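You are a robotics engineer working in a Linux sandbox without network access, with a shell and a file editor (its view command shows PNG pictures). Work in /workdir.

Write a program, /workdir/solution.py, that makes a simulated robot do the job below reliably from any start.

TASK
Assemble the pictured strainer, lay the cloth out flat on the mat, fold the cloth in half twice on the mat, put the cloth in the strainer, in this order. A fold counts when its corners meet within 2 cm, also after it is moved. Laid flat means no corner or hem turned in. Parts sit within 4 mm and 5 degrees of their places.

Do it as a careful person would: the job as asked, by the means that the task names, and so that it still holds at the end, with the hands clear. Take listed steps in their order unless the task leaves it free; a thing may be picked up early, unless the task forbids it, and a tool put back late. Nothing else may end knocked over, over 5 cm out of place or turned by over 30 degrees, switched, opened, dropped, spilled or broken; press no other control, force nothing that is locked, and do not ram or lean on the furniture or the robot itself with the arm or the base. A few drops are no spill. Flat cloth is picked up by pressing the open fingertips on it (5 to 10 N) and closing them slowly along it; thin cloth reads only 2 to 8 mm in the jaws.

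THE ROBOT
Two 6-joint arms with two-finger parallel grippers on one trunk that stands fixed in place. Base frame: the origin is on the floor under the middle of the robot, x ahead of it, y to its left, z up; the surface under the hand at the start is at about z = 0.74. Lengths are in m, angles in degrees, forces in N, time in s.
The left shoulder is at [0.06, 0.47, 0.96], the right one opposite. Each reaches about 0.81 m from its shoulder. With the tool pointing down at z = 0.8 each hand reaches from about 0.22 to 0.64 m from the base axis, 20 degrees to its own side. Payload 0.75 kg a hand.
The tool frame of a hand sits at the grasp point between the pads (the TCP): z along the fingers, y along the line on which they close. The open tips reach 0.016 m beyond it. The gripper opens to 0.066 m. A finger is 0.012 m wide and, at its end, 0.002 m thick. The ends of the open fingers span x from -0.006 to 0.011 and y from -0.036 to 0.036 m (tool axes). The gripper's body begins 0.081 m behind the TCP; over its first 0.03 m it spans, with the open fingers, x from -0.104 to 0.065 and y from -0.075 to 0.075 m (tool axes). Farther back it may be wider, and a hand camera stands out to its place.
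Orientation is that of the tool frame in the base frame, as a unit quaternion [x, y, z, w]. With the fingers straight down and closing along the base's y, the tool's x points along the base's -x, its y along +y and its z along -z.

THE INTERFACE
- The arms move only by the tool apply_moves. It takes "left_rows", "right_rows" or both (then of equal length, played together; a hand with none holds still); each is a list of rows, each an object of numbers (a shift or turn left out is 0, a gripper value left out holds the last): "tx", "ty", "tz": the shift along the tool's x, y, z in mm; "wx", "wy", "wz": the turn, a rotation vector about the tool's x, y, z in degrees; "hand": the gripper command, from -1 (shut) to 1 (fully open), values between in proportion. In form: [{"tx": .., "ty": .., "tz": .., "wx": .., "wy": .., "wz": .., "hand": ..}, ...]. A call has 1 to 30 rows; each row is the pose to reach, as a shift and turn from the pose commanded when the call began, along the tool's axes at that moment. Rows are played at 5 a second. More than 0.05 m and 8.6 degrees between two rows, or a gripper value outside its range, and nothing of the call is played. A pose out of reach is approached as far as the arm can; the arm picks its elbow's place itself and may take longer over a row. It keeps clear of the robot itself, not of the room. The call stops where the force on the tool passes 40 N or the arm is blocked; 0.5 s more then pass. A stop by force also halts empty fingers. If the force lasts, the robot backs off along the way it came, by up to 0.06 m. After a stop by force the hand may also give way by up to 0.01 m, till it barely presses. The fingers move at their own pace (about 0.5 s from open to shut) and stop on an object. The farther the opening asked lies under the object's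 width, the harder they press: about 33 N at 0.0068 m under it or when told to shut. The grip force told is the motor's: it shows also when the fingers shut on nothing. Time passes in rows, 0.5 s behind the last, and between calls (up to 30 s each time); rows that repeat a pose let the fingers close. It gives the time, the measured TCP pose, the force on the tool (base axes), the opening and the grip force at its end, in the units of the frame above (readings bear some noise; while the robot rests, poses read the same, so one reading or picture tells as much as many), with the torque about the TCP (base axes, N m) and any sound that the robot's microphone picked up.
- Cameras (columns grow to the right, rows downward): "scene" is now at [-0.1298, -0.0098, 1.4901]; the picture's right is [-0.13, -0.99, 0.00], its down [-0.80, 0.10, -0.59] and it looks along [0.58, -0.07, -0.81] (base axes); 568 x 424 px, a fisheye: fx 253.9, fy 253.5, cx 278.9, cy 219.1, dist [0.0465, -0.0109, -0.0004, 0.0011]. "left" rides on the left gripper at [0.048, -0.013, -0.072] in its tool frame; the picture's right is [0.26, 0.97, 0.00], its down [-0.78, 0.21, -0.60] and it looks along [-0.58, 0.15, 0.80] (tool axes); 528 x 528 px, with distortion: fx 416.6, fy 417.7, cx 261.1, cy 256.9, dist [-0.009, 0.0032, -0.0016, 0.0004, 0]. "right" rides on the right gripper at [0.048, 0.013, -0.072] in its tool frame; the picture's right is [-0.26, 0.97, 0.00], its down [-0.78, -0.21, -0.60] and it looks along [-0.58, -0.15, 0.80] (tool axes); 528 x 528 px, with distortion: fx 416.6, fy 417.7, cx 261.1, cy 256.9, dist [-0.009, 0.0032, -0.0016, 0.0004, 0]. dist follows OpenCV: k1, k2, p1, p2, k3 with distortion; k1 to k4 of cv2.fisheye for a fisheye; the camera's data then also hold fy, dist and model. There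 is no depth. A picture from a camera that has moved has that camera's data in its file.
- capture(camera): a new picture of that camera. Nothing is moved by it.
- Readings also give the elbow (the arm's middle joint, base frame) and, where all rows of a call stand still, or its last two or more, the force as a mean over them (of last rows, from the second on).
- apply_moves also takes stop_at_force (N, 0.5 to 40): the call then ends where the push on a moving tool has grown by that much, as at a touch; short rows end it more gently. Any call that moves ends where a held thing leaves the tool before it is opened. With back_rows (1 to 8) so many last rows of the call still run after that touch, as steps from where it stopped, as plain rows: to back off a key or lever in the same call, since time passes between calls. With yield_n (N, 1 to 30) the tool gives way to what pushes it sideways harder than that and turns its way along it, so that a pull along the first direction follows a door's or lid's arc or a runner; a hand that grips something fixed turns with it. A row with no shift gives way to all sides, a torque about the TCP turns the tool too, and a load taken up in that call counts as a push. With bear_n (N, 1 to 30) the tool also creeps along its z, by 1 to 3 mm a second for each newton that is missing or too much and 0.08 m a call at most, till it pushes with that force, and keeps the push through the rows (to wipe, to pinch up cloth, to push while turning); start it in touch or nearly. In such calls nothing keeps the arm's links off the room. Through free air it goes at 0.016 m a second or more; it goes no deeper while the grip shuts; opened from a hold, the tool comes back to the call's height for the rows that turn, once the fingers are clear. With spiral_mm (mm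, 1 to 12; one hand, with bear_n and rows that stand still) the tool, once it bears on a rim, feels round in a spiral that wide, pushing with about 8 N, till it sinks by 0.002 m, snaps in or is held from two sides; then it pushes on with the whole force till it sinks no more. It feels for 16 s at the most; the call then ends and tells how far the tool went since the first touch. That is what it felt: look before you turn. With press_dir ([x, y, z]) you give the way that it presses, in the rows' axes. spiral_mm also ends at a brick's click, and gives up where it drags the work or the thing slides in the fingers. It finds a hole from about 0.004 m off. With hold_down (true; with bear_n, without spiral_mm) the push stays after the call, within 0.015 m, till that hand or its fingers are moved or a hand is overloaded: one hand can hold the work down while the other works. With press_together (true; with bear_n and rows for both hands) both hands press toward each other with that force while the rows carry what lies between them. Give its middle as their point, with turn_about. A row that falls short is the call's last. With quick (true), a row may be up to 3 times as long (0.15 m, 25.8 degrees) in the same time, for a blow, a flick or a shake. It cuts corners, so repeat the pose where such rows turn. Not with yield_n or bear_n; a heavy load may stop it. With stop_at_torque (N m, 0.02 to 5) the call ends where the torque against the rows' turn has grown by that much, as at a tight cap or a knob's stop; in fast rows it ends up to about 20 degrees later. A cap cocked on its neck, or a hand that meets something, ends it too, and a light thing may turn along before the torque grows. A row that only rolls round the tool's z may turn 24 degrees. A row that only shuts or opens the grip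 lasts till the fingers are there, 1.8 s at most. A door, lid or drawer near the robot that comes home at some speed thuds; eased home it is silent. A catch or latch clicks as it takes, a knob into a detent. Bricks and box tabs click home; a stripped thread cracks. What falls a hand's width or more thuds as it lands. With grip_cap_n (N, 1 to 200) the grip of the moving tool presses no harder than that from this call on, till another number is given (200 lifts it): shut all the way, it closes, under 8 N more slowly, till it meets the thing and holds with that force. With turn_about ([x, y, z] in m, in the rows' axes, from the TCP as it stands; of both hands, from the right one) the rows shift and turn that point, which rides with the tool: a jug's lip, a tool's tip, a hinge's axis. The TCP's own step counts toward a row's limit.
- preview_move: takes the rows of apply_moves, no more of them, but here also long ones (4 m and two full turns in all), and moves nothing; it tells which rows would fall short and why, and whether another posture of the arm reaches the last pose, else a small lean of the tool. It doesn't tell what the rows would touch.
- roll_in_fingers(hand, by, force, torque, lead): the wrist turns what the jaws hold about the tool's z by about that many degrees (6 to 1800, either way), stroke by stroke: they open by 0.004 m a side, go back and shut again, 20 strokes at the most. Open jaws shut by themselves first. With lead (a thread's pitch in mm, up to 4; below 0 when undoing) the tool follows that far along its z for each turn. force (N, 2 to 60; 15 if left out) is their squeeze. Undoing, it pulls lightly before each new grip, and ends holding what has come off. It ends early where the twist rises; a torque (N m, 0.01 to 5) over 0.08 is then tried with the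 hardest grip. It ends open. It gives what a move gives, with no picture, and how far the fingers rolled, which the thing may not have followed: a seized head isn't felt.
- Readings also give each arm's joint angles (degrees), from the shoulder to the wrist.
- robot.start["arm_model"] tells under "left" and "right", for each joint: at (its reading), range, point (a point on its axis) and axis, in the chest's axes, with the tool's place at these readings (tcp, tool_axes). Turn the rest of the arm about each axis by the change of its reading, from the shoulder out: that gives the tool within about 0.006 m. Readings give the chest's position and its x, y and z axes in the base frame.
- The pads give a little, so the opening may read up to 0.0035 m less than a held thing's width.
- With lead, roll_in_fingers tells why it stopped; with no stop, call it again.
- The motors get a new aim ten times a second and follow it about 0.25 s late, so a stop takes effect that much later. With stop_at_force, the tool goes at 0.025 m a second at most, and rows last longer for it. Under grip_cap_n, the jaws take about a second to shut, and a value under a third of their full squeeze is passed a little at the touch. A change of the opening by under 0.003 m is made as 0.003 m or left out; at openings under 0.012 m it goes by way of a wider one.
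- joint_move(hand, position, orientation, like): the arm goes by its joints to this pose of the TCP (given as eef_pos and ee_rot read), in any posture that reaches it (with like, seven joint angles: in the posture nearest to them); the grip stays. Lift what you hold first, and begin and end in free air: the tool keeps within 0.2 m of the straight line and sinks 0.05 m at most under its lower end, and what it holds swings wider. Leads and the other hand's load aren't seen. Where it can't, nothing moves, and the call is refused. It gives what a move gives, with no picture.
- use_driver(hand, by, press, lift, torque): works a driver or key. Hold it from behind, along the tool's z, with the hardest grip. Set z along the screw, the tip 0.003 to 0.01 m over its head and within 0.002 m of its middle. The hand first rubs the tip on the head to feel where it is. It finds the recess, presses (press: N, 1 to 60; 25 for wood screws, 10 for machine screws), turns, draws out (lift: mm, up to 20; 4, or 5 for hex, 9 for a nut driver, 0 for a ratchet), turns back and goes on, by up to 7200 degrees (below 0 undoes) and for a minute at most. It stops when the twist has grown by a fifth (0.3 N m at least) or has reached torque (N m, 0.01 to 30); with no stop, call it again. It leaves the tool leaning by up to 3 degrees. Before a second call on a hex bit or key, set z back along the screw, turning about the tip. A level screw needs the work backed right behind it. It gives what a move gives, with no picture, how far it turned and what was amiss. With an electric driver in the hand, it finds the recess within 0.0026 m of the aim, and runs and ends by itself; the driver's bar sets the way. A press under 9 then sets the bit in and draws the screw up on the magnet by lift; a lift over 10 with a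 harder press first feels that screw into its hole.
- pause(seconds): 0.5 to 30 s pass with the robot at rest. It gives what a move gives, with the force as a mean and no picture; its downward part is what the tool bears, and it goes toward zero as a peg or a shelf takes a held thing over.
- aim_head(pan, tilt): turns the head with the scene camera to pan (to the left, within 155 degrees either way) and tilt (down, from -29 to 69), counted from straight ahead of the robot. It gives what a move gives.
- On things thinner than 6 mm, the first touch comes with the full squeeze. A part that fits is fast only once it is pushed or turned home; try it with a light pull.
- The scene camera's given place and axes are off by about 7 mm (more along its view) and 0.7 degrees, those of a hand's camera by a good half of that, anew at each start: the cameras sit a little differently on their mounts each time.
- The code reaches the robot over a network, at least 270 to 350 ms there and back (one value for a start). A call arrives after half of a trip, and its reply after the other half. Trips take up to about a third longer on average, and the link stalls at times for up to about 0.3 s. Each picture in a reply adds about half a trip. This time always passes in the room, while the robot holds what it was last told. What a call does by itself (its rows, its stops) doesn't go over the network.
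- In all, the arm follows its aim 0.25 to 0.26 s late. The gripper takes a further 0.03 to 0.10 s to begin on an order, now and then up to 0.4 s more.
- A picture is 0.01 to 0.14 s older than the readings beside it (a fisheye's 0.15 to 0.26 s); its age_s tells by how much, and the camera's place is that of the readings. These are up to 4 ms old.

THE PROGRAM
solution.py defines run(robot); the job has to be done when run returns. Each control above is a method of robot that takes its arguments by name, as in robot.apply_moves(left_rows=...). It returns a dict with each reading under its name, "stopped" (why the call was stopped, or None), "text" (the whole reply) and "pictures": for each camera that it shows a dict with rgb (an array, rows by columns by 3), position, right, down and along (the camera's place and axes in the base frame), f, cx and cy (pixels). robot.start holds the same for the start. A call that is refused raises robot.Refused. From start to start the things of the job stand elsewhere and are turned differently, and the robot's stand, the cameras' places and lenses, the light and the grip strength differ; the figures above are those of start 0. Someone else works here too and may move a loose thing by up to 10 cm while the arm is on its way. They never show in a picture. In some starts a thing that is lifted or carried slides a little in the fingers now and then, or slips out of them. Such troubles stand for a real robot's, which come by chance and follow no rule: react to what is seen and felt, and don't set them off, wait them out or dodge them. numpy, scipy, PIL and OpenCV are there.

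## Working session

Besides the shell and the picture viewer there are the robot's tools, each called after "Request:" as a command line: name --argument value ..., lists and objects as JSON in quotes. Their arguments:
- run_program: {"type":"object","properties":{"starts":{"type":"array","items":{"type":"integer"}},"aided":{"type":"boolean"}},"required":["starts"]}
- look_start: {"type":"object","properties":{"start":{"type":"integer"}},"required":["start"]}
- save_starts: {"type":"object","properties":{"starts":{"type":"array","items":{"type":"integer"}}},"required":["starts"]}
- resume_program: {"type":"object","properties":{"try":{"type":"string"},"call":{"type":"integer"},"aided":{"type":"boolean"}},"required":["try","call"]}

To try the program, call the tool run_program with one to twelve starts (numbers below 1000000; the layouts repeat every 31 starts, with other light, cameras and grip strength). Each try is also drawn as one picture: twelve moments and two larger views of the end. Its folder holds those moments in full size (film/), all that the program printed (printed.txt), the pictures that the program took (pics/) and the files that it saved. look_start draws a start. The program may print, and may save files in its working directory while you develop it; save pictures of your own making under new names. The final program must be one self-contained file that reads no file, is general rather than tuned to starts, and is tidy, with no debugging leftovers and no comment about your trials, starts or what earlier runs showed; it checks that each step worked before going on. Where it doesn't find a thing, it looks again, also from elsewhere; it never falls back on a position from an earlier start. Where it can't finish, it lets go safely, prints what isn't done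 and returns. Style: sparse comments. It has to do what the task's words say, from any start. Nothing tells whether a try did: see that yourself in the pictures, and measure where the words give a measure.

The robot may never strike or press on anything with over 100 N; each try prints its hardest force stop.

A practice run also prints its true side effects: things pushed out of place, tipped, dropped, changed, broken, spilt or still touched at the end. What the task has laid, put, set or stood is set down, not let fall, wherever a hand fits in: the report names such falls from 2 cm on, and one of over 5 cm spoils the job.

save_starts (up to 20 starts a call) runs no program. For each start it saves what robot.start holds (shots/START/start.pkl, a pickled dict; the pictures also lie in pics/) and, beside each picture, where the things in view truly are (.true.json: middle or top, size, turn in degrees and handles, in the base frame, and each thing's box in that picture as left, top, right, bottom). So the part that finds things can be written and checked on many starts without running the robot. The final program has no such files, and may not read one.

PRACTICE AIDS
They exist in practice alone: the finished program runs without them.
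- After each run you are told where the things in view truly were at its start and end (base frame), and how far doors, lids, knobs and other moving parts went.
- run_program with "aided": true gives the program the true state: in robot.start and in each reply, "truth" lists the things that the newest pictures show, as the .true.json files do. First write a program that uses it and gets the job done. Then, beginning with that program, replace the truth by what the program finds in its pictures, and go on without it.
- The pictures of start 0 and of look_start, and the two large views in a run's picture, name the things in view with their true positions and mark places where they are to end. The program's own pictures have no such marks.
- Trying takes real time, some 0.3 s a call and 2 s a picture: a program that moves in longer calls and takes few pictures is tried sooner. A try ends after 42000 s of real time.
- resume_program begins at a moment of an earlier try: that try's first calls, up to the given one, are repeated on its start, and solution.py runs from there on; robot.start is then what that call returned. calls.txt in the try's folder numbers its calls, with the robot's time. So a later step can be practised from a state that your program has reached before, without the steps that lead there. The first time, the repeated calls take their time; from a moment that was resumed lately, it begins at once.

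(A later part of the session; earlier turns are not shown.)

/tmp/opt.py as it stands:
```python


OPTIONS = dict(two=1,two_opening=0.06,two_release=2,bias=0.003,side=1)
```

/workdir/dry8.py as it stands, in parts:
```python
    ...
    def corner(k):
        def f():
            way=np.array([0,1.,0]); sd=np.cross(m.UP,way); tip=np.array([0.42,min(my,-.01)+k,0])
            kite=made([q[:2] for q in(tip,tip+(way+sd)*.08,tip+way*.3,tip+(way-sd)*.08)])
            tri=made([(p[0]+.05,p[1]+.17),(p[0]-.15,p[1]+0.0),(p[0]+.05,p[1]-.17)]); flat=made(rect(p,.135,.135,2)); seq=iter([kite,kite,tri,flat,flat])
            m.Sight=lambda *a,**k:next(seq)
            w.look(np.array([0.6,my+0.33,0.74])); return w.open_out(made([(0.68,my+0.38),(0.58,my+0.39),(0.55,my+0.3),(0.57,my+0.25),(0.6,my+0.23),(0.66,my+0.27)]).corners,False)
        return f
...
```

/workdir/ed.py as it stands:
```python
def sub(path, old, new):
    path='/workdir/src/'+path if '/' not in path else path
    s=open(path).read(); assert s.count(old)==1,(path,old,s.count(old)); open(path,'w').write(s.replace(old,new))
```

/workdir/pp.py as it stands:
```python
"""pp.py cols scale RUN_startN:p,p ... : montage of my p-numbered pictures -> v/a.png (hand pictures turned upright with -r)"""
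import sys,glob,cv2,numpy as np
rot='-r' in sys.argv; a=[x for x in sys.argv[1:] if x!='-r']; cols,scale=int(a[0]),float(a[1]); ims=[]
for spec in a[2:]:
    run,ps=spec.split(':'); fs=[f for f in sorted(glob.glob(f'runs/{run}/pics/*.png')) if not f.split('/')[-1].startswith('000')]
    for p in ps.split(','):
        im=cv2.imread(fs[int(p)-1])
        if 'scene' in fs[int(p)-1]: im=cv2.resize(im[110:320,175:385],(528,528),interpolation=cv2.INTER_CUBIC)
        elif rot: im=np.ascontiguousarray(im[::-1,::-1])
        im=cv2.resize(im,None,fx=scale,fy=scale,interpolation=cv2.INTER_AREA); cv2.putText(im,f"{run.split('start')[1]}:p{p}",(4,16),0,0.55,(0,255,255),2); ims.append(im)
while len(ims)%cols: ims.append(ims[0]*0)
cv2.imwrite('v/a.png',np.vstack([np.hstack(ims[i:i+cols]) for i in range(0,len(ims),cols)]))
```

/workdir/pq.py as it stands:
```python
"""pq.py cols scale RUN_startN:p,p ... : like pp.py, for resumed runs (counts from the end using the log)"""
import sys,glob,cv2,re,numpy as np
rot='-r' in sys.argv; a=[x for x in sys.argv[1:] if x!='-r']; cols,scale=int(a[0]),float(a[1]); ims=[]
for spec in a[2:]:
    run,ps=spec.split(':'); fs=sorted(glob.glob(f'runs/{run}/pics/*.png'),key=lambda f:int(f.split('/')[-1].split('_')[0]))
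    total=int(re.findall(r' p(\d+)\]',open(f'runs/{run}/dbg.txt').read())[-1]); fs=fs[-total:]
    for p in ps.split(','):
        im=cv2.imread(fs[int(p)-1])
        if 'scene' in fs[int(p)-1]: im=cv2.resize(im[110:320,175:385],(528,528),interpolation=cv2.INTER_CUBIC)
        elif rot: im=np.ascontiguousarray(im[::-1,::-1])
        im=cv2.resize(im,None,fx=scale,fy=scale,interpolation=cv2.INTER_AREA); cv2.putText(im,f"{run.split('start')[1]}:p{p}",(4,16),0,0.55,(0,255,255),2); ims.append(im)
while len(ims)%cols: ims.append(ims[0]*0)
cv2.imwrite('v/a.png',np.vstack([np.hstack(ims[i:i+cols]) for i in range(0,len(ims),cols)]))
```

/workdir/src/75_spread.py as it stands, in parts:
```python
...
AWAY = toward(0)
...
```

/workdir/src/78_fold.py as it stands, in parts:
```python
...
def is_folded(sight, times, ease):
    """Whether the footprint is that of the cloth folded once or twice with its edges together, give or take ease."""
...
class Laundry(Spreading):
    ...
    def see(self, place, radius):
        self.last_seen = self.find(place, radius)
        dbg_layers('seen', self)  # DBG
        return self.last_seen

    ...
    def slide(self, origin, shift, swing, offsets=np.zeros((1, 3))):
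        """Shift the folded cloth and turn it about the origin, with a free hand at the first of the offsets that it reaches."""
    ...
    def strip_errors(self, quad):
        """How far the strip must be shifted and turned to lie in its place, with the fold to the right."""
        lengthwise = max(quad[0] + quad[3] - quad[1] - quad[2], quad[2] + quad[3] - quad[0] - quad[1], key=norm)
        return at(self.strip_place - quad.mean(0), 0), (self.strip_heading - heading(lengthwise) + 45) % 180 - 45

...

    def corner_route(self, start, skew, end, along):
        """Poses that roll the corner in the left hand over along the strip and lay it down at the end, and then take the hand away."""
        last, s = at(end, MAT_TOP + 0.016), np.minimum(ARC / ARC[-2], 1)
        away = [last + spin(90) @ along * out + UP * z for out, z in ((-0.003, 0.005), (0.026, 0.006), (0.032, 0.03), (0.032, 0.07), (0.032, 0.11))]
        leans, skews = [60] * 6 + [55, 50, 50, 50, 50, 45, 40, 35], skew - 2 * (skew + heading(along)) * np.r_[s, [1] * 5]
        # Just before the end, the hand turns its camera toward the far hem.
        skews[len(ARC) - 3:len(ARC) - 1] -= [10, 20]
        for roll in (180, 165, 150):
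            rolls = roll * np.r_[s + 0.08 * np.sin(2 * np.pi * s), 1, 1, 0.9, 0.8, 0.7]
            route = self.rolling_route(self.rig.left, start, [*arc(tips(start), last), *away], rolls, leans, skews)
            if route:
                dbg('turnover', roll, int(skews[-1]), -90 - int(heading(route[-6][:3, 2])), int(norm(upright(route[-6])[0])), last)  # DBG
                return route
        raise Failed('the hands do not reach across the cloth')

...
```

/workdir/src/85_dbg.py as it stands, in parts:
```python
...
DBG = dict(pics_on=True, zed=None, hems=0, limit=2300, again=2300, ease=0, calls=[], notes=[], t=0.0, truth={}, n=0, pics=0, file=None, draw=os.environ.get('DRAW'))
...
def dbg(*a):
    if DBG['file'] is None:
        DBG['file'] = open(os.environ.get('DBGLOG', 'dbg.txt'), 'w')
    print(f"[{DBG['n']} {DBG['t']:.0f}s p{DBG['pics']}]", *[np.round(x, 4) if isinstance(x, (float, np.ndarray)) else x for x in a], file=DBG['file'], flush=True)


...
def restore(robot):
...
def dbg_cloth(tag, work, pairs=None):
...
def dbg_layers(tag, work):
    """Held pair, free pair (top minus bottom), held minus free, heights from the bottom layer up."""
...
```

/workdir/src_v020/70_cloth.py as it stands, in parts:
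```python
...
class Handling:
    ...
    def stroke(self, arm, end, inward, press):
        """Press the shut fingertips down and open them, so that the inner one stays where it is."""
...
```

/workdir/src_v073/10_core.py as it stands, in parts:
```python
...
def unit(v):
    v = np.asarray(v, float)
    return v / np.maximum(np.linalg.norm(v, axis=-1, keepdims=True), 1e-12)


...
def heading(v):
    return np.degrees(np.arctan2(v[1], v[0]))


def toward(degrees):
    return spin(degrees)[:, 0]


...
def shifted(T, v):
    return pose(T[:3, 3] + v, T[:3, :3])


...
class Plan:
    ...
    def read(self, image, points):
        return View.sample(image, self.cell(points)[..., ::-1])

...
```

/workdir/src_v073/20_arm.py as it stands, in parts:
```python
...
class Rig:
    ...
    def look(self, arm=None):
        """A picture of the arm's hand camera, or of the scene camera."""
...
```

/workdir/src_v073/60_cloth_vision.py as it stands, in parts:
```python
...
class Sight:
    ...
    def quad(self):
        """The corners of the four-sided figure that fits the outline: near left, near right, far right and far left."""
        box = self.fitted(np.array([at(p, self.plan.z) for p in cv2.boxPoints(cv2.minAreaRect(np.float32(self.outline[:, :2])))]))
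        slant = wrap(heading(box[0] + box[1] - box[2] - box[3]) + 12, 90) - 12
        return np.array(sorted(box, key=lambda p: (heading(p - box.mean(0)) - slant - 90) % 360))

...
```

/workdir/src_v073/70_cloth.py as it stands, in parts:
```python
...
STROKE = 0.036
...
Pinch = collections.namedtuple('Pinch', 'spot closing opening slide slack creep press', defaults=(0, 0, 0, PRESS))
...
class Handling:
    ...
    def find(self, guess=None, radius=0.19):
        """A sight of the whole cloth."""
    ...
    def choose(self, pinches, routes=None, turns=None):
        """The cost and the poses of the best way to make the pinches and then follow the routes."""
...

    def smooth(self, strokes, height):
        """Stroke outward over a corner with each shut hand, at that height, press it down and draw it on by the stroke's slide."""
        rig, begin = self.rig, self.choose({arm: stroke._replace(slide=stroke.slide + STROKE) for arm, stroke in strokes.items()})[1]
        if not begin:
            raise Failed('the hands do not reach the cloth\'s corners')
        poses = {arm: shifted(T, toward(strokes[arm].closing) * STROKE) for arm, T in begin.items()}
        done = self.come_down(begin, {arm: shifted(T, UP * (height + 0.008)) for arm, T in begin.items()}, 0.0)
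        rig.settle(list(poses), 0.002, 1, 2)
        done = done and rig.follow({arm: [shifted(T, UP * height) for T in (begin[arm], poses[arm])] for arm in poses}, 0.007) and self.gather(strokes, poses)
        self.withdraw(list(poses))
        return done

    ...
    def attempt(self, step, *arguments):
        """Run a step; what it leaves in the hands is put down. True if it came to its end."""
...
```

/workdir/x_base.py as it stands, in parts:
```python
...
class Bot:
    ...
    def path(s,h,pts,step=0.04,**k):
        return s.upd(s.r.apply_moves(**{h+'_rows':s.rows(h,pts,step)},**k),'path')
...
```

View /workdir/v/a.png

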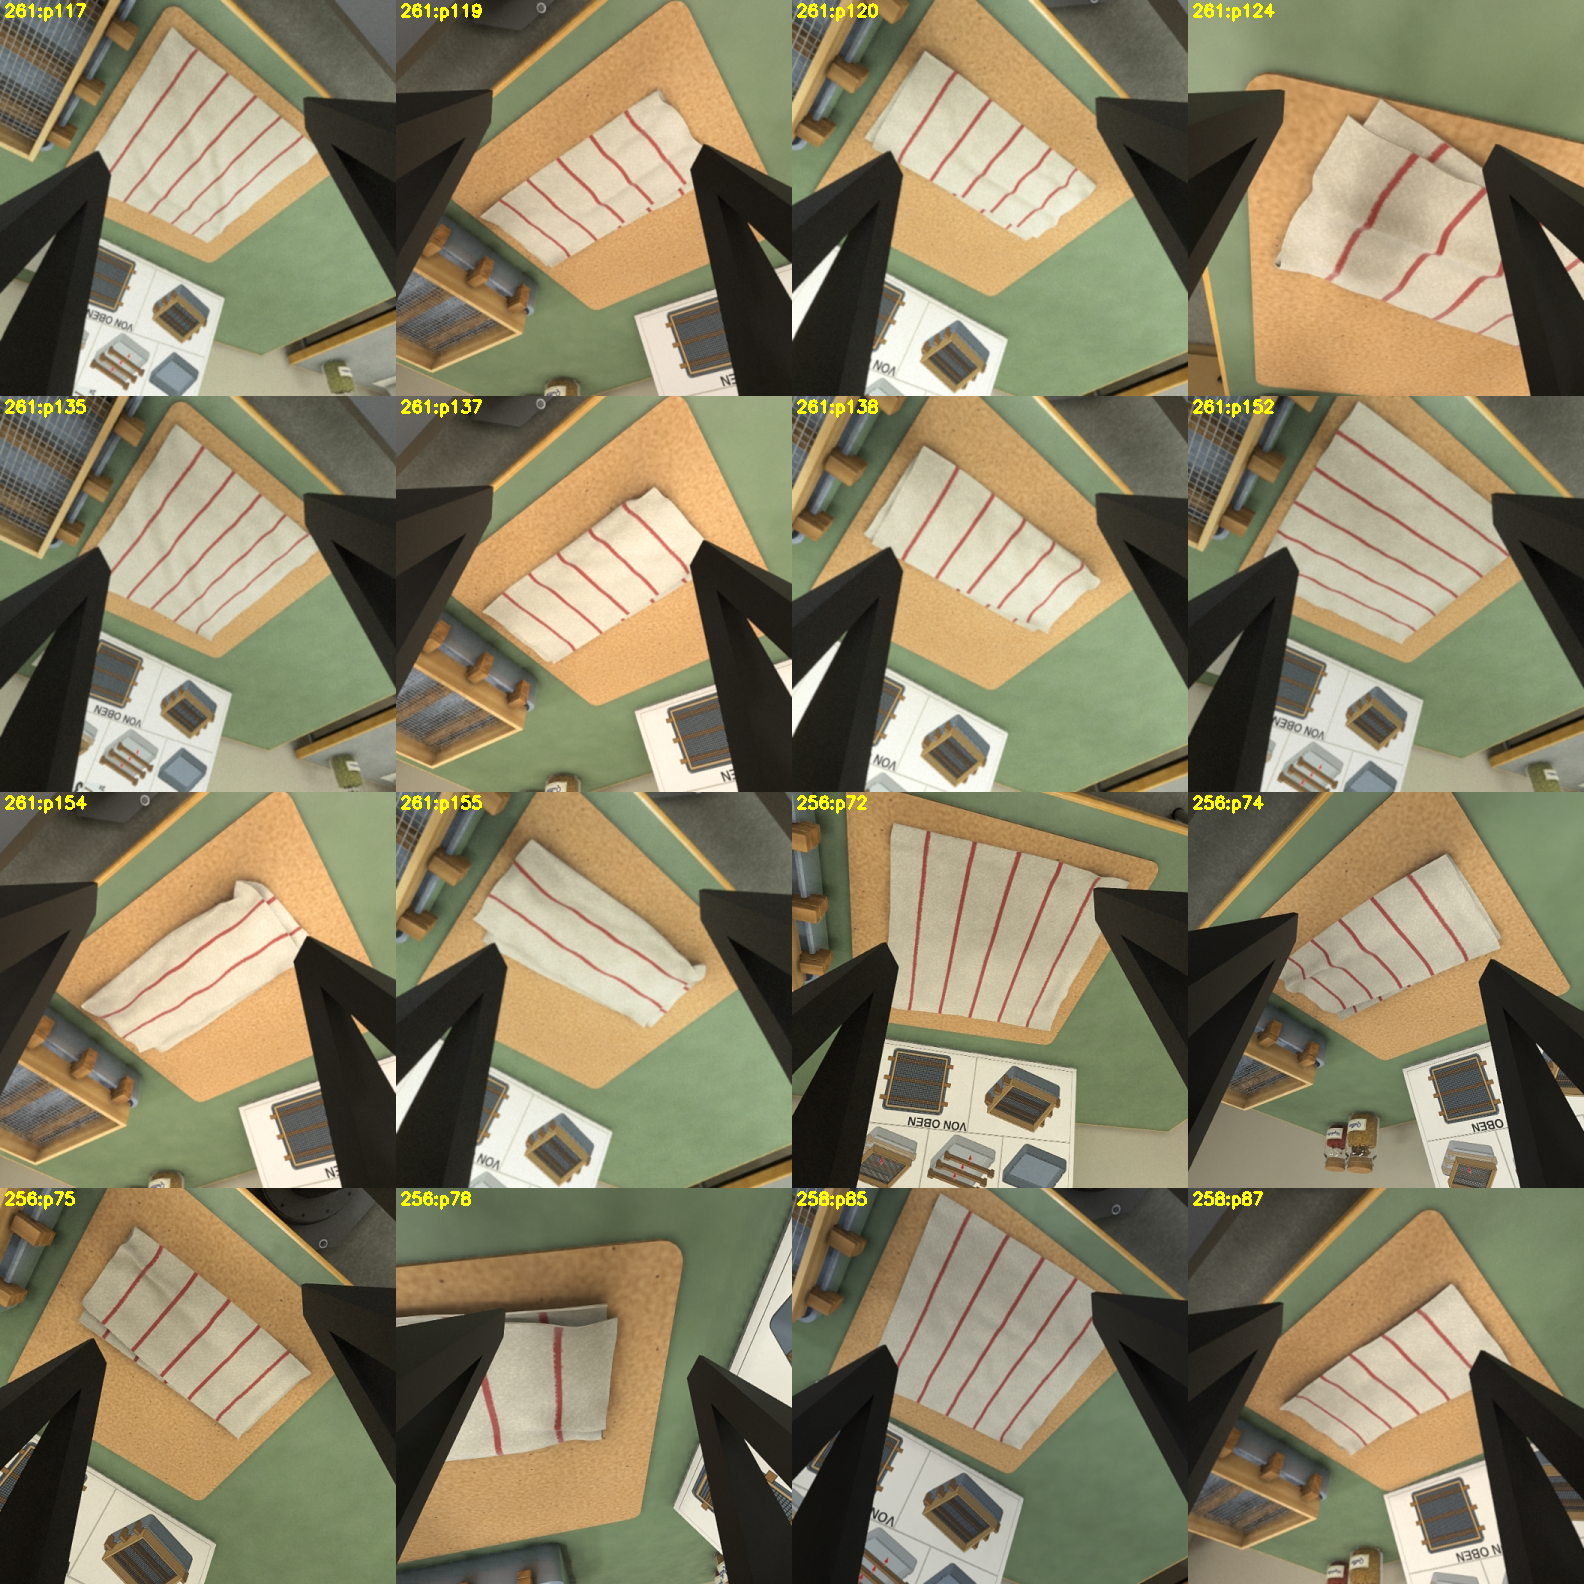

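```bash
cd /workdir && ls -lt exp | head -14; grep -l -i "iron\|nudg" exp/*.py src_v*/7*.py | tail; cat exp/p1.py | head -80; cat exp/r4.py | head -60; cat rr.sh; cat build.py
```

```text
total 192
-rw-r--r-- 1 agent agent   289 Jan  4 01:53 c2.py
-rw-r--r-- 1 agent agent  1872 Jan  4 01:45 spread_fn.py
-rw-r--r-- 1 agent agent   154 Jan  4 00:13 m1.py
-rw-r--r-- 1 agent agent  2350 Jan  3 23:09 c1.py
-rw-r--r-- 1 agent agent  1574 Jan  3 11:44 b2.py
-rw-r--r-- 1 agent agent  2090 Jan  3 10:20 b3.py
-rw-r--r-- 1 agent agent  4896 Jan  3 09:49 b1.py
-rw-r--r-- 1 agent agent   533 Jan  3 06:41 a2.py
-rw-r--r-- 1 agent agent  2790 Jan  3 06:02 arch.py
-rw-r--r-- 1 agent agent  1074 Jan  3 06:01 a1.py
-rw-r--r-- 1 agent agent  1324 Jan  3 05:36 e3.py
-rw-r--r-- 1 agent agent 14455 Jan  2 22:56 mat_033.py
-rw-r--r-- 1 agent agent  4040 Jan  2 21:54 e13.py
src_v062/70_cloth.py
src_v062/78_fold.py
src_v065/70_cloth.py
src_v065/78_fold.py
src_v069/70_cloth.py
src_v069/78_fold.py
src_v070/70_cloth.py
src_v070/78_fold.py
src_v073/70_cloth.py
src_v073/78_fold.py


def run(robot):
    import re
    rig, mat, sieve = restore(robot)
    rig.park()
    def P(arm, p, lean, skew, roll):
        R = spin(-arm.side * skew) @ tool_down(0, lean, -90 * arm.side) @ turn([0, 0, -arm.side * np.radians(roll)])
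        return pose(p - R[:, 2] * TIP, R)
    for arm, y in ((rig.left, 0.06), (rig.right, -0.05)):
        rig.park()
        rig.go({arm: P(arm, np.array([0.26, y, 0.88]), 45, 20, 0)})
        for lean, skew, roll, z in [*itertools.product((45,), (10, 20, 30), (-10, 0, 15, 30), (0.735,)), *itertools.product((35, 50), (15,), (0, 15), (0.735,)), *itertools.product((45,), (10,), (0,), (0.75, 0.765, 0.78, 0.8))]:
            xs = 0.25 - 0.003 * np.arange(24)
            q, rows = arm.goal, []
            for x in xs:
                q = arm.solve(P(arm, np.array([x, y, z]), lean, skew, roll), q)
                rows.append(rig.row(arm, q, 0.066))
            r = robot.preview_move(**{arm.name + '_rows': rows})
            first = re.search(r'row (\d+)', r['text'])
            x = xs[int(first[1]) - 1] if first and 'short' in r['text'] else 0
            c = apply(P(arm, np.array([x, y, z]), lean, skew, roll), HAND_CORNERS)
            dbg(arm.name, lean, skew, roll, z, 'first short', x, 'corner', c[c[:, 0].argmin()], 'body' in r['text'])


def report(work, tag, done, radius):
    sight = work.find(work.folded, radius if done else 0.19)
    q, sides, stray = sight.rectangle()
    dbg_cloth(tag, work, DBG['pairs'] or []); dbg('shape', done, sight.area, np.round(sides * 1000), stray)
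    return sight


def run(robot):
    rig, mat, sieve = restore(robot)
    work = Laundry(rig, mat, sieve)
    work.way = work.first_way = toward(180)
    VARIANT.update(OPTIONS)
    try:
        sight = work.find(at(true_corners(mat).mean(0) - [0.067, 0, 0], MAT_TOP), 0.17)
        sight = report(work, 'FOLD2', work.fold_again(sight), 0.14)
        if norm(DBG['corners'][:, None] - DBG['corners'][None]).max() < 0.035:
            report(work, 'MOVED', work.stow(sight, work.folded), 0.14)
    except Exception as e:
        dbg('FAILED', e, traceback.format_exc()); print('FAILED', e)
#!/bin/bash
# rr.sh MAIN 'dict options' RUN:CALL...
printf '\n\nOPTIONS = dict(%s)\n' "$2" > /tmp/opt.py
m=$1; shift; shift
python3 build.py $m+/tmp/opt.py "$@"
"""build.py MAIN [final | RUN:CALL...]: concatenates src/ with the given main into solution.py; starts embed stored calibrations"""
import sys,glob,re,pickle,zlib,base64
main=sys.argv[1]; final=sys.argv[2:]==['final']
parts=[f for f in sorted(glob.glob('/workdir/src/[0-8]*.py')) if not(final and 'dbg' in f)]+main.split('+')
s=''.join(open(f).read() for f in parts)
if final: s=''.join(l for l in s.splitlines(True) if not l.rstrip().endswith('# DBG')); s=re.sub(r'\n{4,}','\n\n\n',s).rstrip()+'\n'
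else:
    states={}
    for spec in sys.argv[2:]:
        if spec=='fresh':
            for g in glob.glob('/workdir/state/*.pkl'):
                st=pickle.load(open(g,'rb'))[1]; states[-1-st['start']]=dict(st,truth={'mat':st['truth']['mat']})
            continue
        run,call=spec.split(':'); t=[float(l.split()[1]) for l in open(f'/workdir/runs/{run}/calls.txt') if l.split()[0]==call][0]
        states[t]=pickle.load(open(f"/workdir/state/{re.search(r'start([0-9]+)',run)[1]}.pkl",'rb'))[1]
    s+='\n\nrun = recorded(run)\nSTATES = '+repr(base64.b64encode(zlib.compress(pickle.dumps(states))).decode())+'\n'
open('/workdir/solution.py','w').write(s); compile(s,'solution.py','exec')
```

```bash
cd /workdir && python3 - <<'E'
import glob,os,re,time
for r in ('070','071','072','073','074'):
    for d in sorted(glob.glob(f'runs/{r}_start*')):
        ps=sorted(glob.glob(d+'/pics/*.png'))
        ts=[os.path.getmtime(p) for p in ps]
        last=open(d+'/calls.txt').read().strip().split('\n')[-1].split()[:2]
        print(d,last,len(ps),time.strftime('%H:%M',time.gmtime(min(ts))),time.strftime('%H:%M',time.gmtime(max(ts))), time.strftime('%H:%M',time.gmtime(os.path.getmtime(d+'/dbg.txt'))), re.findall(r'cpu (\d+)',open(d+'/dbg.txt').read()))
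E
nproc; free -m; ps aux --sort=-%mem | head -5 | cut -c1-150
```

```text
runs/070_start201 ['459', '888.9'] 83 00:00 00:00 01:19 ['67']
runs/070_start217 ['235', '397.8'] 61 00:00 00:00 01:02 ['24']
runs/070_start219 ['613', '1266.2'] 108 00:00 00:00 01:32 ['118']
runs/070_start220 ['505', '993.9'] 83 00:00 00:00 01:23 ['66']
runs/070_start221 ['572', '1162.4'] 95 00:00 00:00 01:27 ['91']
runs/070_start222 ['702', '1308.1'] 104 00:00 00:00 01:34 ['91']
runs/070_start223 ['546', '1030.7'] 98 00:00 00:00 01:23 ['67']
runs/070_start231 ['711', '1459.0'] 99 00:00 00:00 01:41 ['113']
runs/071_start219 ['743', '1568.9'] 28 00:00 00:00 02:37 ['33']
runs/072_start224 ['562', '1015.5'] 108 00:00 00:00 03:01 ['67']
runs/072_start225 ['572', '1044.8'] 116 00:00 00:00 03:01 ['67']
runs/072_start226 ['673', '1237.5'] 140 00:00 00:00 03:04 ['75']
runs/072_start227 ['556', '1088.1'] 95 00:00 00:00 03:05 ['70']
runs/072_start228 ['776', '1544.3'] 132 00:00 00:00 03:17 ['133']
runs/072_start229 ['525', '977.2'] 96 00:00 00:00 03:01 ['61']
runs/072_start230 ['866', '1685.3'] 130 00:00 00:00 03:25 ['97']
runs/072_start232 ['654', '1211.2'] 117 00:00 00:00 03:04 ['77']
runs/073_start248 ['742', '1509.1'] 114 00:00 00:00 04:12 ['143']
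runs/073_start249 ['480', '916.8'] 93 00:00 00:00 03:56 ['68']
runs/073_start250 ['522', '958.5'] 102 00:00 00:00 03:55 ['69']
runs/073_start251 ['754', '1548.8'] 126 00:00 00:00 04:13 ['116']
runs/073_start252 ['755', '1502.3'] 113 00:00 00:00 04:14 ['105']
runs/073_start253 ['726', '1520.1'] 105 00:00 00:00 04:14 ['134']
runs/073_start254 ['574', '1106.8'] 105 00:00 00:00 04:00 ['72']
runs/073_start262 ['796', '1551.7'] 128 00:00 00:00 04:21 ['112']
runs/074_start255 ['1097', '2304.3'] 164 00:00 00:00 05:25 ['201']
runs/074_start256 ['1131', '2306.1'] 145 00:00 00:00 05:36 ['133']
runs/074_start257 ['545', '1046.7'] 98 00:00 00:00 04:50 ['63']
runs/074_start258 ['1071', '2131.9'] 157 00:00 00:00 05:24 ['171']
runs/074_start259 ['486', '894.9'] 91 00:00 00:00 04:48 ['59']
runs/074_start260 ['239', '496.5'] 86 00:00 00:00 04:32 ['50']
runs/074_start261 ['1132', '2334.7'] 169 00:00 00:00 05:23 ['150']
runs/074_start263 ['496', '951.1'] 87 00:00 00:00 04:49 ['58']
2
               total        used        free      shared  buff/cache   available
Mem:            3984         382        3577          13         276        3602
Swap:              0           0           0
USER       PID %CPU %MEM    VSZ   RSS TTY      STAT START   TIME COMMAND
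root         1  0.4  0.3  69232 15988 ?        S<Ll Jan03   5:17 /process_api --firecracker-init --addr 0.0.0.0:2024 --max-ws-buffer-size 32768 --bloc
agent    24228  0.0  0.1   7112  4212 ?        R    05:42   0:00 ps aux --sort=-%mem
agent     3508  0.0  0.0   6044  3552 ?        Ss   Jan03   0:01 bash /dev/fd/3
```

```bash
cd /workdir && cat exp/c2.py; cat dd.sh; cat dry13.py | head -70; sed -n '610,622p' runs/074_start261/calls.txt | cut -c1-120; ls state | tr '\n' ' '; grep -n "def play" -A42 src/20_arm.py
```

```text
def run(robot):
    rig, mat, sieve = restore(robot)
    work = Laundry(rig, mat, sieve)
    DBG.update(limit=robot.start['time_s'] + 330)
    work.attempt(work.find_strainer)
    dbg('LIES', work.lies_in_sieve(0))
    work.spread(work.last_seen, work.loose)
    dbg_cloth('FLAT', work)
python3 build.py src/90_main.py && (timeout 570 python3 dry8.py -0.05 0 "$@" > /tmp/d1.txt 2>&1 & DBGLOG=/tmp/dbg2.txt timeout 570 python3 dry8.py 0.05 0.1 "$@" > /tmp/d2.txt 2>&1; wait; cat /tmp/d1.txt /tmp/d2.txt | cut -c1-170)
from dry3 import *
for my in (-0.05,0.05,0.1):
  w=setup(my)
  for x in (0.575,0.555,0.535):
    out=[]
    for slack in (0,15,30,45):
      P={arm:m.Pinch(np.array([x,w.place[1]+arm.side*0.125,0.744]),0,0.024,slack=slack) for arm in w.rig.arms}
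      out.append([round(float(w.choose(p)[0]),1) for p in ({a:P[a]} for a in P)]+[round(float(w.choose(P)[0]),1)])
    print(my,x,out)
610 1199.2 s apply_moves
611 1200.8 s apply_moves
612 1201.2 s capture
613 1201.7 s capture
614 1204.7 s apply_moves
615 1206.1 s apply_moves
616 1206.4 s capture
617 1207.0 s capture
618 1210.3 s apply_moves
619 1210.6 s capture
620 1217.2 s apply_moves
621 1219.0 s apply_moves
622 1220.1 s apply_moves
0.pkl 1.pkl 10.pkl 11.pkl 12.pkl 13.pkl 15.pkl 167.pkl 168.pkl 169.pkl 170.pkl 186.pkl 2.pkl 219.pkl 221.pkl 3.pkl 4.pkl 5.pkl 6.pkl 7.pkl 8.pkl 9.pkl 231:    def play(self, paths, widths=None, forces=None, **options):
232-        """Follow joint paths of equal length. Widths and forces may be given per arm, as one value or one per row."""
233-        count = len(next(iter(paths.values())))
234-        aims, grips = {}, {}
235-        for arm, path in paths.items():
236-            push = np.broadcast_to((forces or {}).get(arm, np.zeros(3)), (count, 3))
237-            aims[arm] = [arm.aim]
238-            for before, q, force in zip([arm.goal] + list(path), path, push):
239-                arm.way = np.where(np.abs(q - before) > np.radians(0.03), np.sign(q - before), arm.way)
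240-                aims[arm].append(arm.command(q, force))
241-            if (widths or {}).get(arm) is not None:
242-                grips[arm] = np.broadcast_to(widths[arm], count)
243-            arm.goal = path[-1]
244-        rows = []
245-        for i in range(count):
246-            steps = [difference(arm.chain(a[i + 1])[0], arm.chain(a[i])[0]) for arm, a in aims.items()]
247-            parts = int(max(max(norm(s[:3]) / 0.048, np.degrees(norm(s[3:])) / 8.3) for s in steps)) + 1
248-            rows += [(i, {arm: a[i] + (a[i + 1] - a[i]) * k / parts for arm, a in aims.items()})
249-                     for k in range(1, parts + 1)]
250-        for first in range(0, len(rows), 30):
251-            batch = rows[first:first + 30]
252-            call = {arm.name + '_rows': [self.row(arm, row[arm], grips[arm][i] if arm in grips else None)
253-                                         for i, row in batch] for arm in paths}
254-            self.take(self.robot.apply_moves(**call, **options))
255-            for arm in paths:
256-                arm.aim = batch[-1][1][arm]
257-            dbg_play(self, paths, forces, first + 30 >= len(rows))  # DBG
258-            if self.stopped:
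259-                for arm in paths:
260-                    arm.goal, arm.lost, arm.bias = arm.q, True, np.zeros(6)
261-                    arm.aim = arm.command(arm.q, np.zeros(3))
262-                return False
263-        return True
264-
265-    @staticmethod
266-    def row(arm, aim, width):
267-        step = inverse(arm.chain(arm.aim)[0]) @ arm.chain(aim)[0]
268-        values = np.r_[step[:3, 3] * 1000, np.degrees(rotvec(step[:3, :3]))]
269-        row = dict(zip(('tx', 'ty', 'tz', 'wx', 'wy', 'wz'), values.tolist()))
270-        if width is not None:
271-            row['hand'] = float(np.clip(2 * width / FULL_OPEN - 1, -1, 1))
272-        return row
273-
```

```bash
cd /workdir && cp runs/074_start261/state.pkl state/261.pkl && cp runs/074_start256/state.pkl state/256.pkl && python3 - <<'E'
from ed import sub
sub('70_cloth.py', """    def smooth(self, strokes, height):
        \"\"\"Stroke outward over a corner with each shut hand, at that height, press it down and draw it on by the stroke's slide.\"\"\"
        rig, begin = self.rig, self.choose({arm: stroke._replace(slide=stroke.slide + STROKE) for arm, stroke in strokes.items()})[1]""",
"""    def smooth(self, strokes, height, run_up=STROKE):
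        \"\"\"Stroke outward over a corner with each shut hand, at that height, press it down and draw it on by the stroke's slide.\"\"\"
        rig, begin = self.rig, self.choose({arm: stroke._replace(slide=stroke.slide + run_up) for arm, stroke in strokes.items()})[1]""")
sub('70_cloth.py', "poses = {arm: shifted(T, toward(strokes[arm].closing) * STROKE) for arm, T in begin.items()}", "poses = {arm: shifted(T, toward(strokes[arm].closing) * run_up) for arm, T in begin.items()}")
sub('78_fold.py', """    def corner_route(self, start, skew, end, along):""", """    def tauten(self, quad, corner):
        \"\"\"The right hand holds the strip down by its fold, while the left one strokes the upper half out to that corner.\"\"\"
        tip, fold = quad[corner], quad[corner ^ 1]
        out, along = unit(tip - fold), unit(quad[3 - corner] - tip)
        return self.smooth({self.rig.left: Pinch(tip + along * 0.02 - out * 0.008, heading(out), 0, 0.035, slack=90, press=4),
                            self.rig.right: Pinch(fold + along * 0.02 + out * 0.014, heading(out), 0, slack=90, press=8)}, 0.012, 0)

    def corner_route(self, start, skew, end, along):""")
E
cat dry8.py; cat dry3.py | head -60
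```

```text
from dry3 import *
import os
mys=[float(a) for a in sys.argv[1:] if a[-1].isdigit() and a[0] in '-0'] or (-0.05,0,0.05,0.1); names=[a for a in sys.argv[1:] if a[0].isalpha()]
m.edge_offset=lambda v,p,w,l:float(os.environ.get('HEM' if l<.01 else 'AIM',0))
m.corner_spread=lambda v,q:0.005
for my in mys:
    w=setup(my); p=w.place; nxt=[None]; m.Sight=lambda *a,**k:nxt[0]
    def corner(k):
        def f():
            way=np.array([0,1.,0]); sd=np.cross(m.UP,way); tip=np.array([0.42,min(my,-.01)+k,0])
            kite=made([q[:2] for q in(tip,tip+(way+sd)*.08,tip+way*.3,tip+(way-sd)*.08)])
            tri=made([(p[0]+.05,p[1]+.17),(p[0]-.15,p[1]+0.0),(p[0]+.05,p[1]-.17)]); flat=made(rect(p,.135,.135,2)); seq=iter([kite,kite,tri,flat,flat])
            m.Sight=lambda *a,**k:next(seq)
            w.look(np.array([0.6,my+0.33,0.74])); return w.open_out(made([(0.68,my+0.38),(0.58,my+0.39),(0.55,my+0.3),(0.57,my+0.25),(0.6,my+0.23),(0.66,my+0.27)]).corners,False)
        return f
    def hem(poly,k=0):
        s=made(poly); w.look(s.middle); return w.lay_by_corners(s,[q for q in s.pairs() if not k or (q[1].place+q[2].place)[0]*k>2*k*s.middle[0]+.1][:3],m.HEM_GRIPS[0])
    def sq(k):
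        def f():
            q=np.array(rect(p,.135,.135,2)); q[2:,1]+=0.02*(1-2*k); w.look(p); return w.square_up(made(q),k)
        return f
    strip=p-m.AWAY*.03
    s0=made(rect(strip,.069,.137,1)); shift,swing=w.strip_errors(s0.quad()); c=strip+shift
    H=w.strip_heading
    s1=lambda d=(0,0,0),a=0:made(rect(c+d,.137,.069,H+a))
    pk=lambda c,a:made(rect(c,.069,.069,a)); c2=c+m.toward(H)*.06+m.toward(H+90)*.006; c3=w.packet_place
    def st(d,a):
        w.look(c3,.12); s=pk(c3+d,a); return w.lift_into_sieve(s,.003)
    def two(d=(0,0,0),a=0,least=.002):
        w.look(c,.17); after=s1(np.array(d)+m.toward(H+90)*(.03-d[1]+.002*a)*.5,a-(.03-d[1]+.002*a)*260); m.Sight=lambda *a,**k:after; return w.fold_again(s1(d,a),least)
    steps=dict(corner=corner(0),tri=lambda:hem([(0.30,my+0.2),(0.30,my-0.12),(0.385,my-0.173),(0.53,my+0.057)]),far=lambda:hem(rect(p,.135,.135),1),near=lambda:hem(rect(p,.135,.135),-1),
        sq0=sq(0),sq1=sq(1),
        **{f'onmat_{i}':(lambda d=d:(w.look(p),w.draw_on_mat(made(rect(p+d,.136,.136,4))))[1]) for i,d in enumerate([(-.04,0,0),(0,.04,0),(0,-.04,0),(.04,0,0)])},
        one=lambda:(w.look(p),w.fold_once(made(rect(p,.136,.136,2)),strip))[1],
        turn=lambda:(w.look(strip,.17),w.turn_strip(s0))[1],
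        turn_2=lambda:(w.look(strip,.17),w.turn_strip(made(rect(strip+[.012,.01,0],.069,.137,-4))))[1],
        turn_3=lambda:(w.look(strip,.17),w.turn_strip(made(rect(strip-[.012,.01,0],.069,.137,5))))[1],
        turn_b=lambda:(w.look(c,.17),w.turn_strip(s1((.012,0,0),6)))[1],
        two=two,
        two_l=lambda:two((.01,.016,0),4.5),two_r=lambda:two((-.01,-.016,0),-4.5),two_f=lambda:two((.015,-.005,0),-4.5),two_n=lambda:two((-.015,0.005,0),4.5),
        two_back=lambda:two(least=.004),
        pat=lambda:(w.look(c2,.12),w.pat(pk(c2,H-8),2) and w.pat(pk(c2,H-8),3))[1],
        pat_t=lambda:(w.look(w.sieve[:3,3],.12),w.pat(pk(w.sieve[:3,3]-.015,5),1))[1],
        **{f'close_{i}':(lambda d=d,a=a:(w.look(c,.17),[w.corners_meet(w.rig.left,s1(d,a).quad(),k,H+y,.016) for k,y in((3,-105),(0,-75))],two(d,a))[2]) for i,(d,a) in enumerate([((0,0,0),0),((.015,-.005,0),-4.5),((-.015,0.005,0),4.5)])},
        pat_v=lambda:all([w.rig.look_at(w.rig.right,w.sieve[:3,3]+[-.055,-.055,.016],y,0,.16,-.2) for y in (15,70)]),
        slide=lambda:(w.look(c2,.12),w.slide(c2,c3-c2,100-H))[1],slide_b=lambda:(w.look(c3,.12),w.slide(c3+[0,.03,0],np.array([0,-.03,0]),8))[1],
        stow=lambda:st([0,0,0],0),stow_l=lambda:st([0,.012,0],7),stow_r=lambda:st([0,-.012,0],-7),stow_f=lambda:st([.012,0,0],7),stow_n=lambda:st([-.012,0,0],-7),
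        **{f'outof_{i}':(lambda d=d:(w.look(w.sieve[:3,3],.12),w.open_out(sorted(pk(w.sieve[:3,3]+d,-5).corners,key=lambda c:c.place[0]+c.place[1]),True))[1]) for i,d in enumerate([(0,0,0),(-.012,0,0),(-.02,-.015,0)])},
        look=lambda:w.look(w.sieve[:3,3],.12) and True)
    for name,f in steps.items():
        if names and name not in names and name.split('_')[0] not in names: continue
        m.Sight=lambda *a,**k:None; TAUT[0]=0.33; rows[0]=0; worst.clear(); t=time.time(); m.dbg('=====',my,name)
        try: r=f()
        except m.Failed as e: r='FAILED '+str(e); m.dbg(traceback.format_exc()); w.rig.holding=[]
        if w.rig.holding: w.put_down()
        print(my,name,r if isinstance(r,(bool,str)) else '-','rows',rows[0],'cpu %.1f'%(time.time()-t),{k:round(float(v),3) for k,v in worst.items()},flush=True)
"""dry3.py [steps]: plans every cloth step kinematically on made-up outlines, for each place of the mat"""
import sys,os,pickle,time,numpy as np,cv2,replay,traceback
os.environ.setdefault('DBGLOG','/tmp/dbg.txt')
m=replay.module(); rows=[0]; worst={}
def play(rig,paths,widths=None,forces=None,**o):
    for i in range(len(next(iter(paths.values())))):
        for arm,p in paths.items():
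            worst['jump']=max(worst.get('jump',0),np.abs(p[i]-arm.goal).max()); arm.goal=arm.q=arm.aim=p[i]; arm.width=0.0035
        g=m.arm_gap({a:a.q for a in rig.arms}); worst['gap']=min(worst.get('gap',1),g)
        if g<0.003: worst[traceback.extract_stack()[-3].name+str(traceback.extract_stack()[-3].lineno)]=g
    rows[0]+=len(p); return True
def sync(rig,arm,q): arm.goal=arm.q=arm.aim=q; arm.lost=False
def stretch(w,width):
    w.through(w.line(m.at([0.45,w.place[1]+.015],1.01),TAUT[0])); return TAUT[0]
TAUT=[0.33]; m.Laundry.stretch=stretch; m.DBG['draw']=None
m.Rig.play=play; m.Rig.sync=sync; m.Rig.rest=lambda *a:None; m.Rig.settle=lambda *a:True; m.Rig.look=lambda rig,arm=None: True; m.last_force=lambda a:0
Real=m.Sight
def made(poly):
    s=Real.__new__(Real); poly=np.array(poly,float); s.plan=plan=m.Plan(m.at(poly.mean(0),m.MAT_TOP+0.001),0.3,0.3,0.001)
    mask=np.zeros(plan.shape,np.uint8); cv2.fillPoly(mask,[np.int32(np.round(plan.cell(poly)[:,::-1]))],1); s.mask=mask>0
    s.outline=plan.place(cv2.findContours(mask,0,1)[0][0][:,0,::-1]); s.points=plan.points[s.mask]; s.maps=[]
    s.area=s.mask.sum()*1e-6/m.SIDE**2; s.found=s.whole=True; s.middle=s.points.mean(0); s.shading=lambda p:0.02; s.unlike_corner=lambda *a:0.5; s.seen=s.seen_by_all=np.ones(plan.shape,np.uint8); return s
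def setup(my):
    st=pickle.load(open('state/6.pkl','rb'))[1]; rig=m.Rig.__new__(m.Rig); rig.stopped=None; rig.holding=[]; rig.robot=type('R',(),dict(Refused=KeyError))
    rig.left,rig.right=rig.arms=m.Arm.__new__(m.Arm),m.Arm.__new__(m.Arm)
    for arm,name in zip(rig.arms,('left','right')):
        arm.lens=(np.array([417.,417.]),np.array([261.,257.])); arm.__dict__.update(st['arms'][name])
    d=np.array([0,my-st['mat'][1,3],0]); return m.Laundry(rig,m.shifted(st['mat'],d),m.shifted(st['sieve'],d))
def rect(c,hx,hy,a=0): return [(c+m.spin(a)@[x,y,0])[:2] for x,y in ((-hx,hy),(-hx,-hy),(hx,-hy),(hx,hy))]
```

```bash
cd /workdir && python3 - <<'E'
from ed import sub
sub('/workdir/dry8.py', "        two_back=", "        **{f'taut_{k}':(lambda k=k:(w.look(c,.17),w.tauten(s1().quad(),k))[1]) for k in (0,3)},\n        two_back=")
E
sh dd.sh taut; grep pressed /tmp/dbg.txt /tmp/dbg2.txt | cut -c1-260
```

```text
-0.05 taut_0 True rows 65 cpu 6.4 {'jump': 0.201, 'gap': 0.011}
-0.05 taut_3 True rows 59 cpu 1.8 {'jump': 0.251, 'gap': 0.013}
0.0 taut_0 True rows 55 cpu 5.8 {'jump': 0.174, 'gap': 0.017}
0.0 taut_3 True rows 49 cpu 1.5 {'jump': 0.163, 'gap': 0.012}
0.05 taut_0 True rows 55 cpu 3.5 {'jump': 0.264, 'gap': 0.016}
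0.05 taut_3 True rows 49 cpu 1.4 {'jump': 0.167, 'gap': 0.012}
0.1 taut_0 True rows 54 cpu 3.0 {'jump': 0.186, 'gap': 0.011}
0.1 taut_3 True rows 47 cpu 1.5 {'jump': 0.187, 'gap': 0.011}
/tmp/dbg.txt:[0 0s p0] pressed [('left', array([-0.,  0., -1., -0., -0.,  0.]), 0, array([-0.8,  0. , -0.5]), 31), ('right', array([-0., -0., -1., -0., -0.,  0.]), 0, array([ 0.9, -0. , -0.4]), 24)]
/tmp/dbg.txt:[0 0s p0] pressed [('left', array([-0.,  0., -1., -0.,  0., -0.]), 0, array([-0.8,  0.5, -0.3]), 19), ('right', array([-0.,  0., -1.,  0.,  0.,  0.]), 0, array([-0.5, -0.5, -0.7]), 44)]
/tmp/dbg.txt:[0 0s p0] pressed [('left', array([-0.,  0., -1.,  0., -0., -0.]), 0, array([-0.8,  0.1,  0.6]), 40), ('right', array([-0., -0., -1.,  0.,  0.,  0.]), 0, array([-0.9,  0.1, -0.5]), 27)]
/tmp/dbg.txt:[0 0s p0] pressed [('left', array([-0.,  0., -1., -0.,  0., -0.]), 0, array([-1. ,  0.1, -0.3]), 15), ('right', array([-0.,  0., -1.,  0., -0.,  0.]), 0, array([-0.4, -0.6, -0.7]), 43)]
/tmp/dbg2.txt:[0 0s p0] pressed [('left', array([-0.,  0., -1.,  0., -0., -0.]), 0, array([-0.8,  0.2,  0.5]), 28), ('right', array([-0., -0., -1.,  0.,  0.,  0.]), 0, array([-0.8,  0. , -0.5]), 31)]
/tmp/dbg2.txt:[0 0s p0] pressed [('left', array([-0.,  0., -1., -0.,  0., -0.]), 0, array([-0.9,  0.3, -0.3]), 15), ('right', array([-0., -0., -1.,  0.,  0.,  0.]), 0, array([-0.5, -0.5, -0.7]), 44)]
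/tmp/dbg2.txt:[0 0s p0] pressed [('left', array([-0.,  0., -1.,  0., -0.,  0.]), 0, array([-0.9,  0.4,  0. ]), 0), ('right', array([-0., -0., -1., -0., -0., -0.]), 0, array([ 0.1, -0.8, -0.6]), 36)]
/tmp/dbg2.txt:[0 0s p0] pressed [('left', array([-0.,  0., -1., -0.,  0., -0.]), 0, array([-0.9,  0.4, -0.3]), 15), ('right', array([-0., -0., -1.,  0.,  0.,  0.]), 0, array([-0.6, -0.4, -0.7]), 44)]
```

```bash
cd /workdir && cat > exp/t1.py <<'E'


def run(robot):
    rig, mat, sieve = restore(robot)
    w = Laundry(rig, mat, sieve)
    DBG.update(limit=robot.start['time_s'] + 330)
    sight = w.find(w.place)
    strip = w.place - AWAY * 0.03
    w.attempt(w.fold_once, sight, strip)
    sight = w.see(strip, 0.17)
    w.attempt(w.turn_strip, sight)
    sight = w.see(w.strip_place, 0.17)
    for corner in (0, 3):
        w.attempt(w.tauten, sight.quad(), corner)
        dbg_layers('TAUT', w); dbg_cloth('taut', w)
    sight = w.see(w.strip_place, 0.17)
    is_folded(sight, 1, 0); dbg(w.strip_errors(sight.quad()))
    for corner, yaw in ((3, -105), (0, -75)):
        w.attempt(w.corners_meet, rig.left, sight.quad(), corner, w.strip_heading + yaw, 0.021)
E
python3 build.py exp/t1.py 074_start261:617
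```

```text
(no output)
```

Request:
resume_program --try "074_start261" --call 617 --aided true

```text
start 261: the program ran to its end; ended at 1355 s after 78 calls; force stops 5, the hardest at 43 N; side effects: none; picture: runs/075_start261/film.png
truly, at the start (base frame, m): bearer rail middle [0.658, -0.268, 0.757], turned -90.0 degrees; bearer rail middle [0.561, -0.333, 0.757], turned -94.0 degrees; bearer rail middle [0.731, -0.298, 0.757], turned -85.0 degrees; strainer middle [0.388, 0.343, 0.758], turned -87.0 degrees; cloth middle [0.601, 0.318, 0.76], its own corners [[0.666, 0.401, 0.741], [0.634, 0.313, 0.741], [0.578, 0.258, 0.741], [0.609, 0.375, 0.766]], 25% lying open; mat top [0.453, 0.05, 0.744], turned 90.0 degrees; strain sieve top [0.388, 0.343, 0.751], turned -87.0 degrees
truly, at the end (base frame, m): bearer rail middle [0.323, -0.275, 0.791], turned -90.0 degrees; bearer rail middle [0.473, -0.276, 0.791], turned -90.0 degrees; bearer rail middle [0.398, -0.274, 0.791], turned -90.0 degrees; strainer middle [0.397, -0.274, 0.809], turned -90.0 degrees; cloth middle [0.443, 0.116, 0.747], its own corners [[0.328, 0.221, 0.746], [0.587, 0.127, 0.759], [0.6, 0.124, 0.747], [0.34, 0.223, 0.745]], 51% lying open; mat top [0.453, 0.05, 0.744], turned 90.0 degrees; strain sieve top [0.397, -0.274, 0.802], turned -90.0 degrees; stoneware dish middle [0.398, -0.275, 0.765], turned -90.0 degrees
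```

```bash
cd /workdir; grep -E "Z |pressed|pinched|spread|folded|TROUBLE|STOPPED|STEP|^\[.*\] \(array" runs/075_start261/dbg.txt | grep -v "Z D" | cut -c1-290; python3 pq.py 4 0.75 075_start261:5,6,7,8,9,10
```

```text
[11 1219s p4] STEP fold_once
[17 1234s p4] pressed [('left', array([ 1.2, -0.4,  1.2, -0.1, -0.3,  0.1]), [1.5, -0.7, 13.0], array([-0., -1.,  0.]), 0), ('right', array([-0. ,  1.6,  1.1,  0.1, -0.1,  0.2]), [-1.4, 0.1, 12.4], array([-0., -1.,  0.]), 0)]
[18 1241s p4] pinched [('left', 0.0023, array([-0.6,  1.5,  1.4])), ('right', 0.0019, array([-1.7,  0.9,  1.5]))] [40, 40]
[21 1248s p4] Z lifted held [3, 14, 24] free [10, 15, 5] h-f [-3, 274, 11] h [234, 120] z [34, 39, 59, 35] most 290 [2.3, 1.9]
[28 1262s p6] Z seen held [-26, 14, 0] free [-2, 16, 12] h-f [-10, 274, -8] h [189, 123] z [3, 15, 1, 1] most 289 [66.1, 66.1]
[28 1262s p6] STEP turn_strip
[45 1296s p8] Z seen held [-21, -18, 0] free [-17, 4, 13] h-f [-260, 83, -7] h [55, 164] z [2, 15, 1, 1] most 289 [65.7, 66.1]
[45 1296s p8] STEP tauten
[53 1313s p8] pressed [('left', array([ 1.3, -0.3,  0.6,  0.1, -0.2, -0.4]), [-3.9, 3.5, 9.0], array([-0.9,  0.2,  0.5]), 27), ('right', array([ 1.1,  1.4,  3.1,  1.4,  1.8, -1.3]), [0.3, -2.8, 15.9], array([-0.9, -0. , -0.5]), 27)]
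[54 1315s p8] pinched [('left', 0.0, array([4. , 2.9, 0.8])), ('right', 0.0, array([0.7, 1.3, 3.4]))] [0, 0]
[55 1318s p8] Z TAUT held [-13, -3, 1] free [-16, 3, 13] h-f [-260, 91, -7] h [55, 171] z [2, 15, 2, 1] most 289 [0.0, 0.0]
[55 1318s p8] STEP tauten
[65 1334s p8] pressed [('left', array([ 2.9, -1.8,  2.7, -0.4, -0.7, -0.2]), [1.2, -1.7, 8.0], array([-0.8,  0.6, -0.3]), 15), ('right', array([ 0.6,  1.3,  4. ,  0.7,  0.2, -0.5]), [-1.0, -2.6, 10.6], array([-0.6, -0.5, -0.7]), 44)]
[66 1335s p8] pinched [('left', 0.0, array([-0.3, -2.3,  3. ])), ('right', 0.0, array([-0. ,  1.6,  4.1]))] [0, 0]
[67 1338s p8] Z TAUT held [-12, -2, 1] free [-13, 3, 12] h-f [-260, 95, -7] h [55, 171] z [3, 15, 2, 1] most 288 [0.0, 0.0]
[71 1342s p10] Z seen held [-12, -2, 1] free [-13, 3, 12] h-f [-260, 95, -7] h [55, 171] z [3, 15, 2, 1] most 288 [65.7, 66.1]
[71 1342s p10] folded? 1 0.5242 [137. 267. 135. 292.] 0.0062
[71 1342s p10] (array([0.0017, 0.0025, 0.    ]), np.float64(3.312852866890381))
[71 1342s p10] STEP corners_meet
[74 1348s p11] spread left 3 0.0129 0.021 7
[74 1348s p11] Z close held [-12, -2, 1] free [-13, 3, 12] h-f [-260, 95, -7] h [55, 171] z [3, 15, 2, 1] most 288 [65.7, 66.1]
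[74 1348s p11] STEP corners_meet
[78 1354s p12] spread left 0 0.0142 0.021 0
[78 1354s p12] Z close held [-12, -2, 1] free [-13, 3, 12] h-f [-260, 95, -7] h [55, 171] z [3, 15, 2, 1] most 288 [65.7, 66.1]
```

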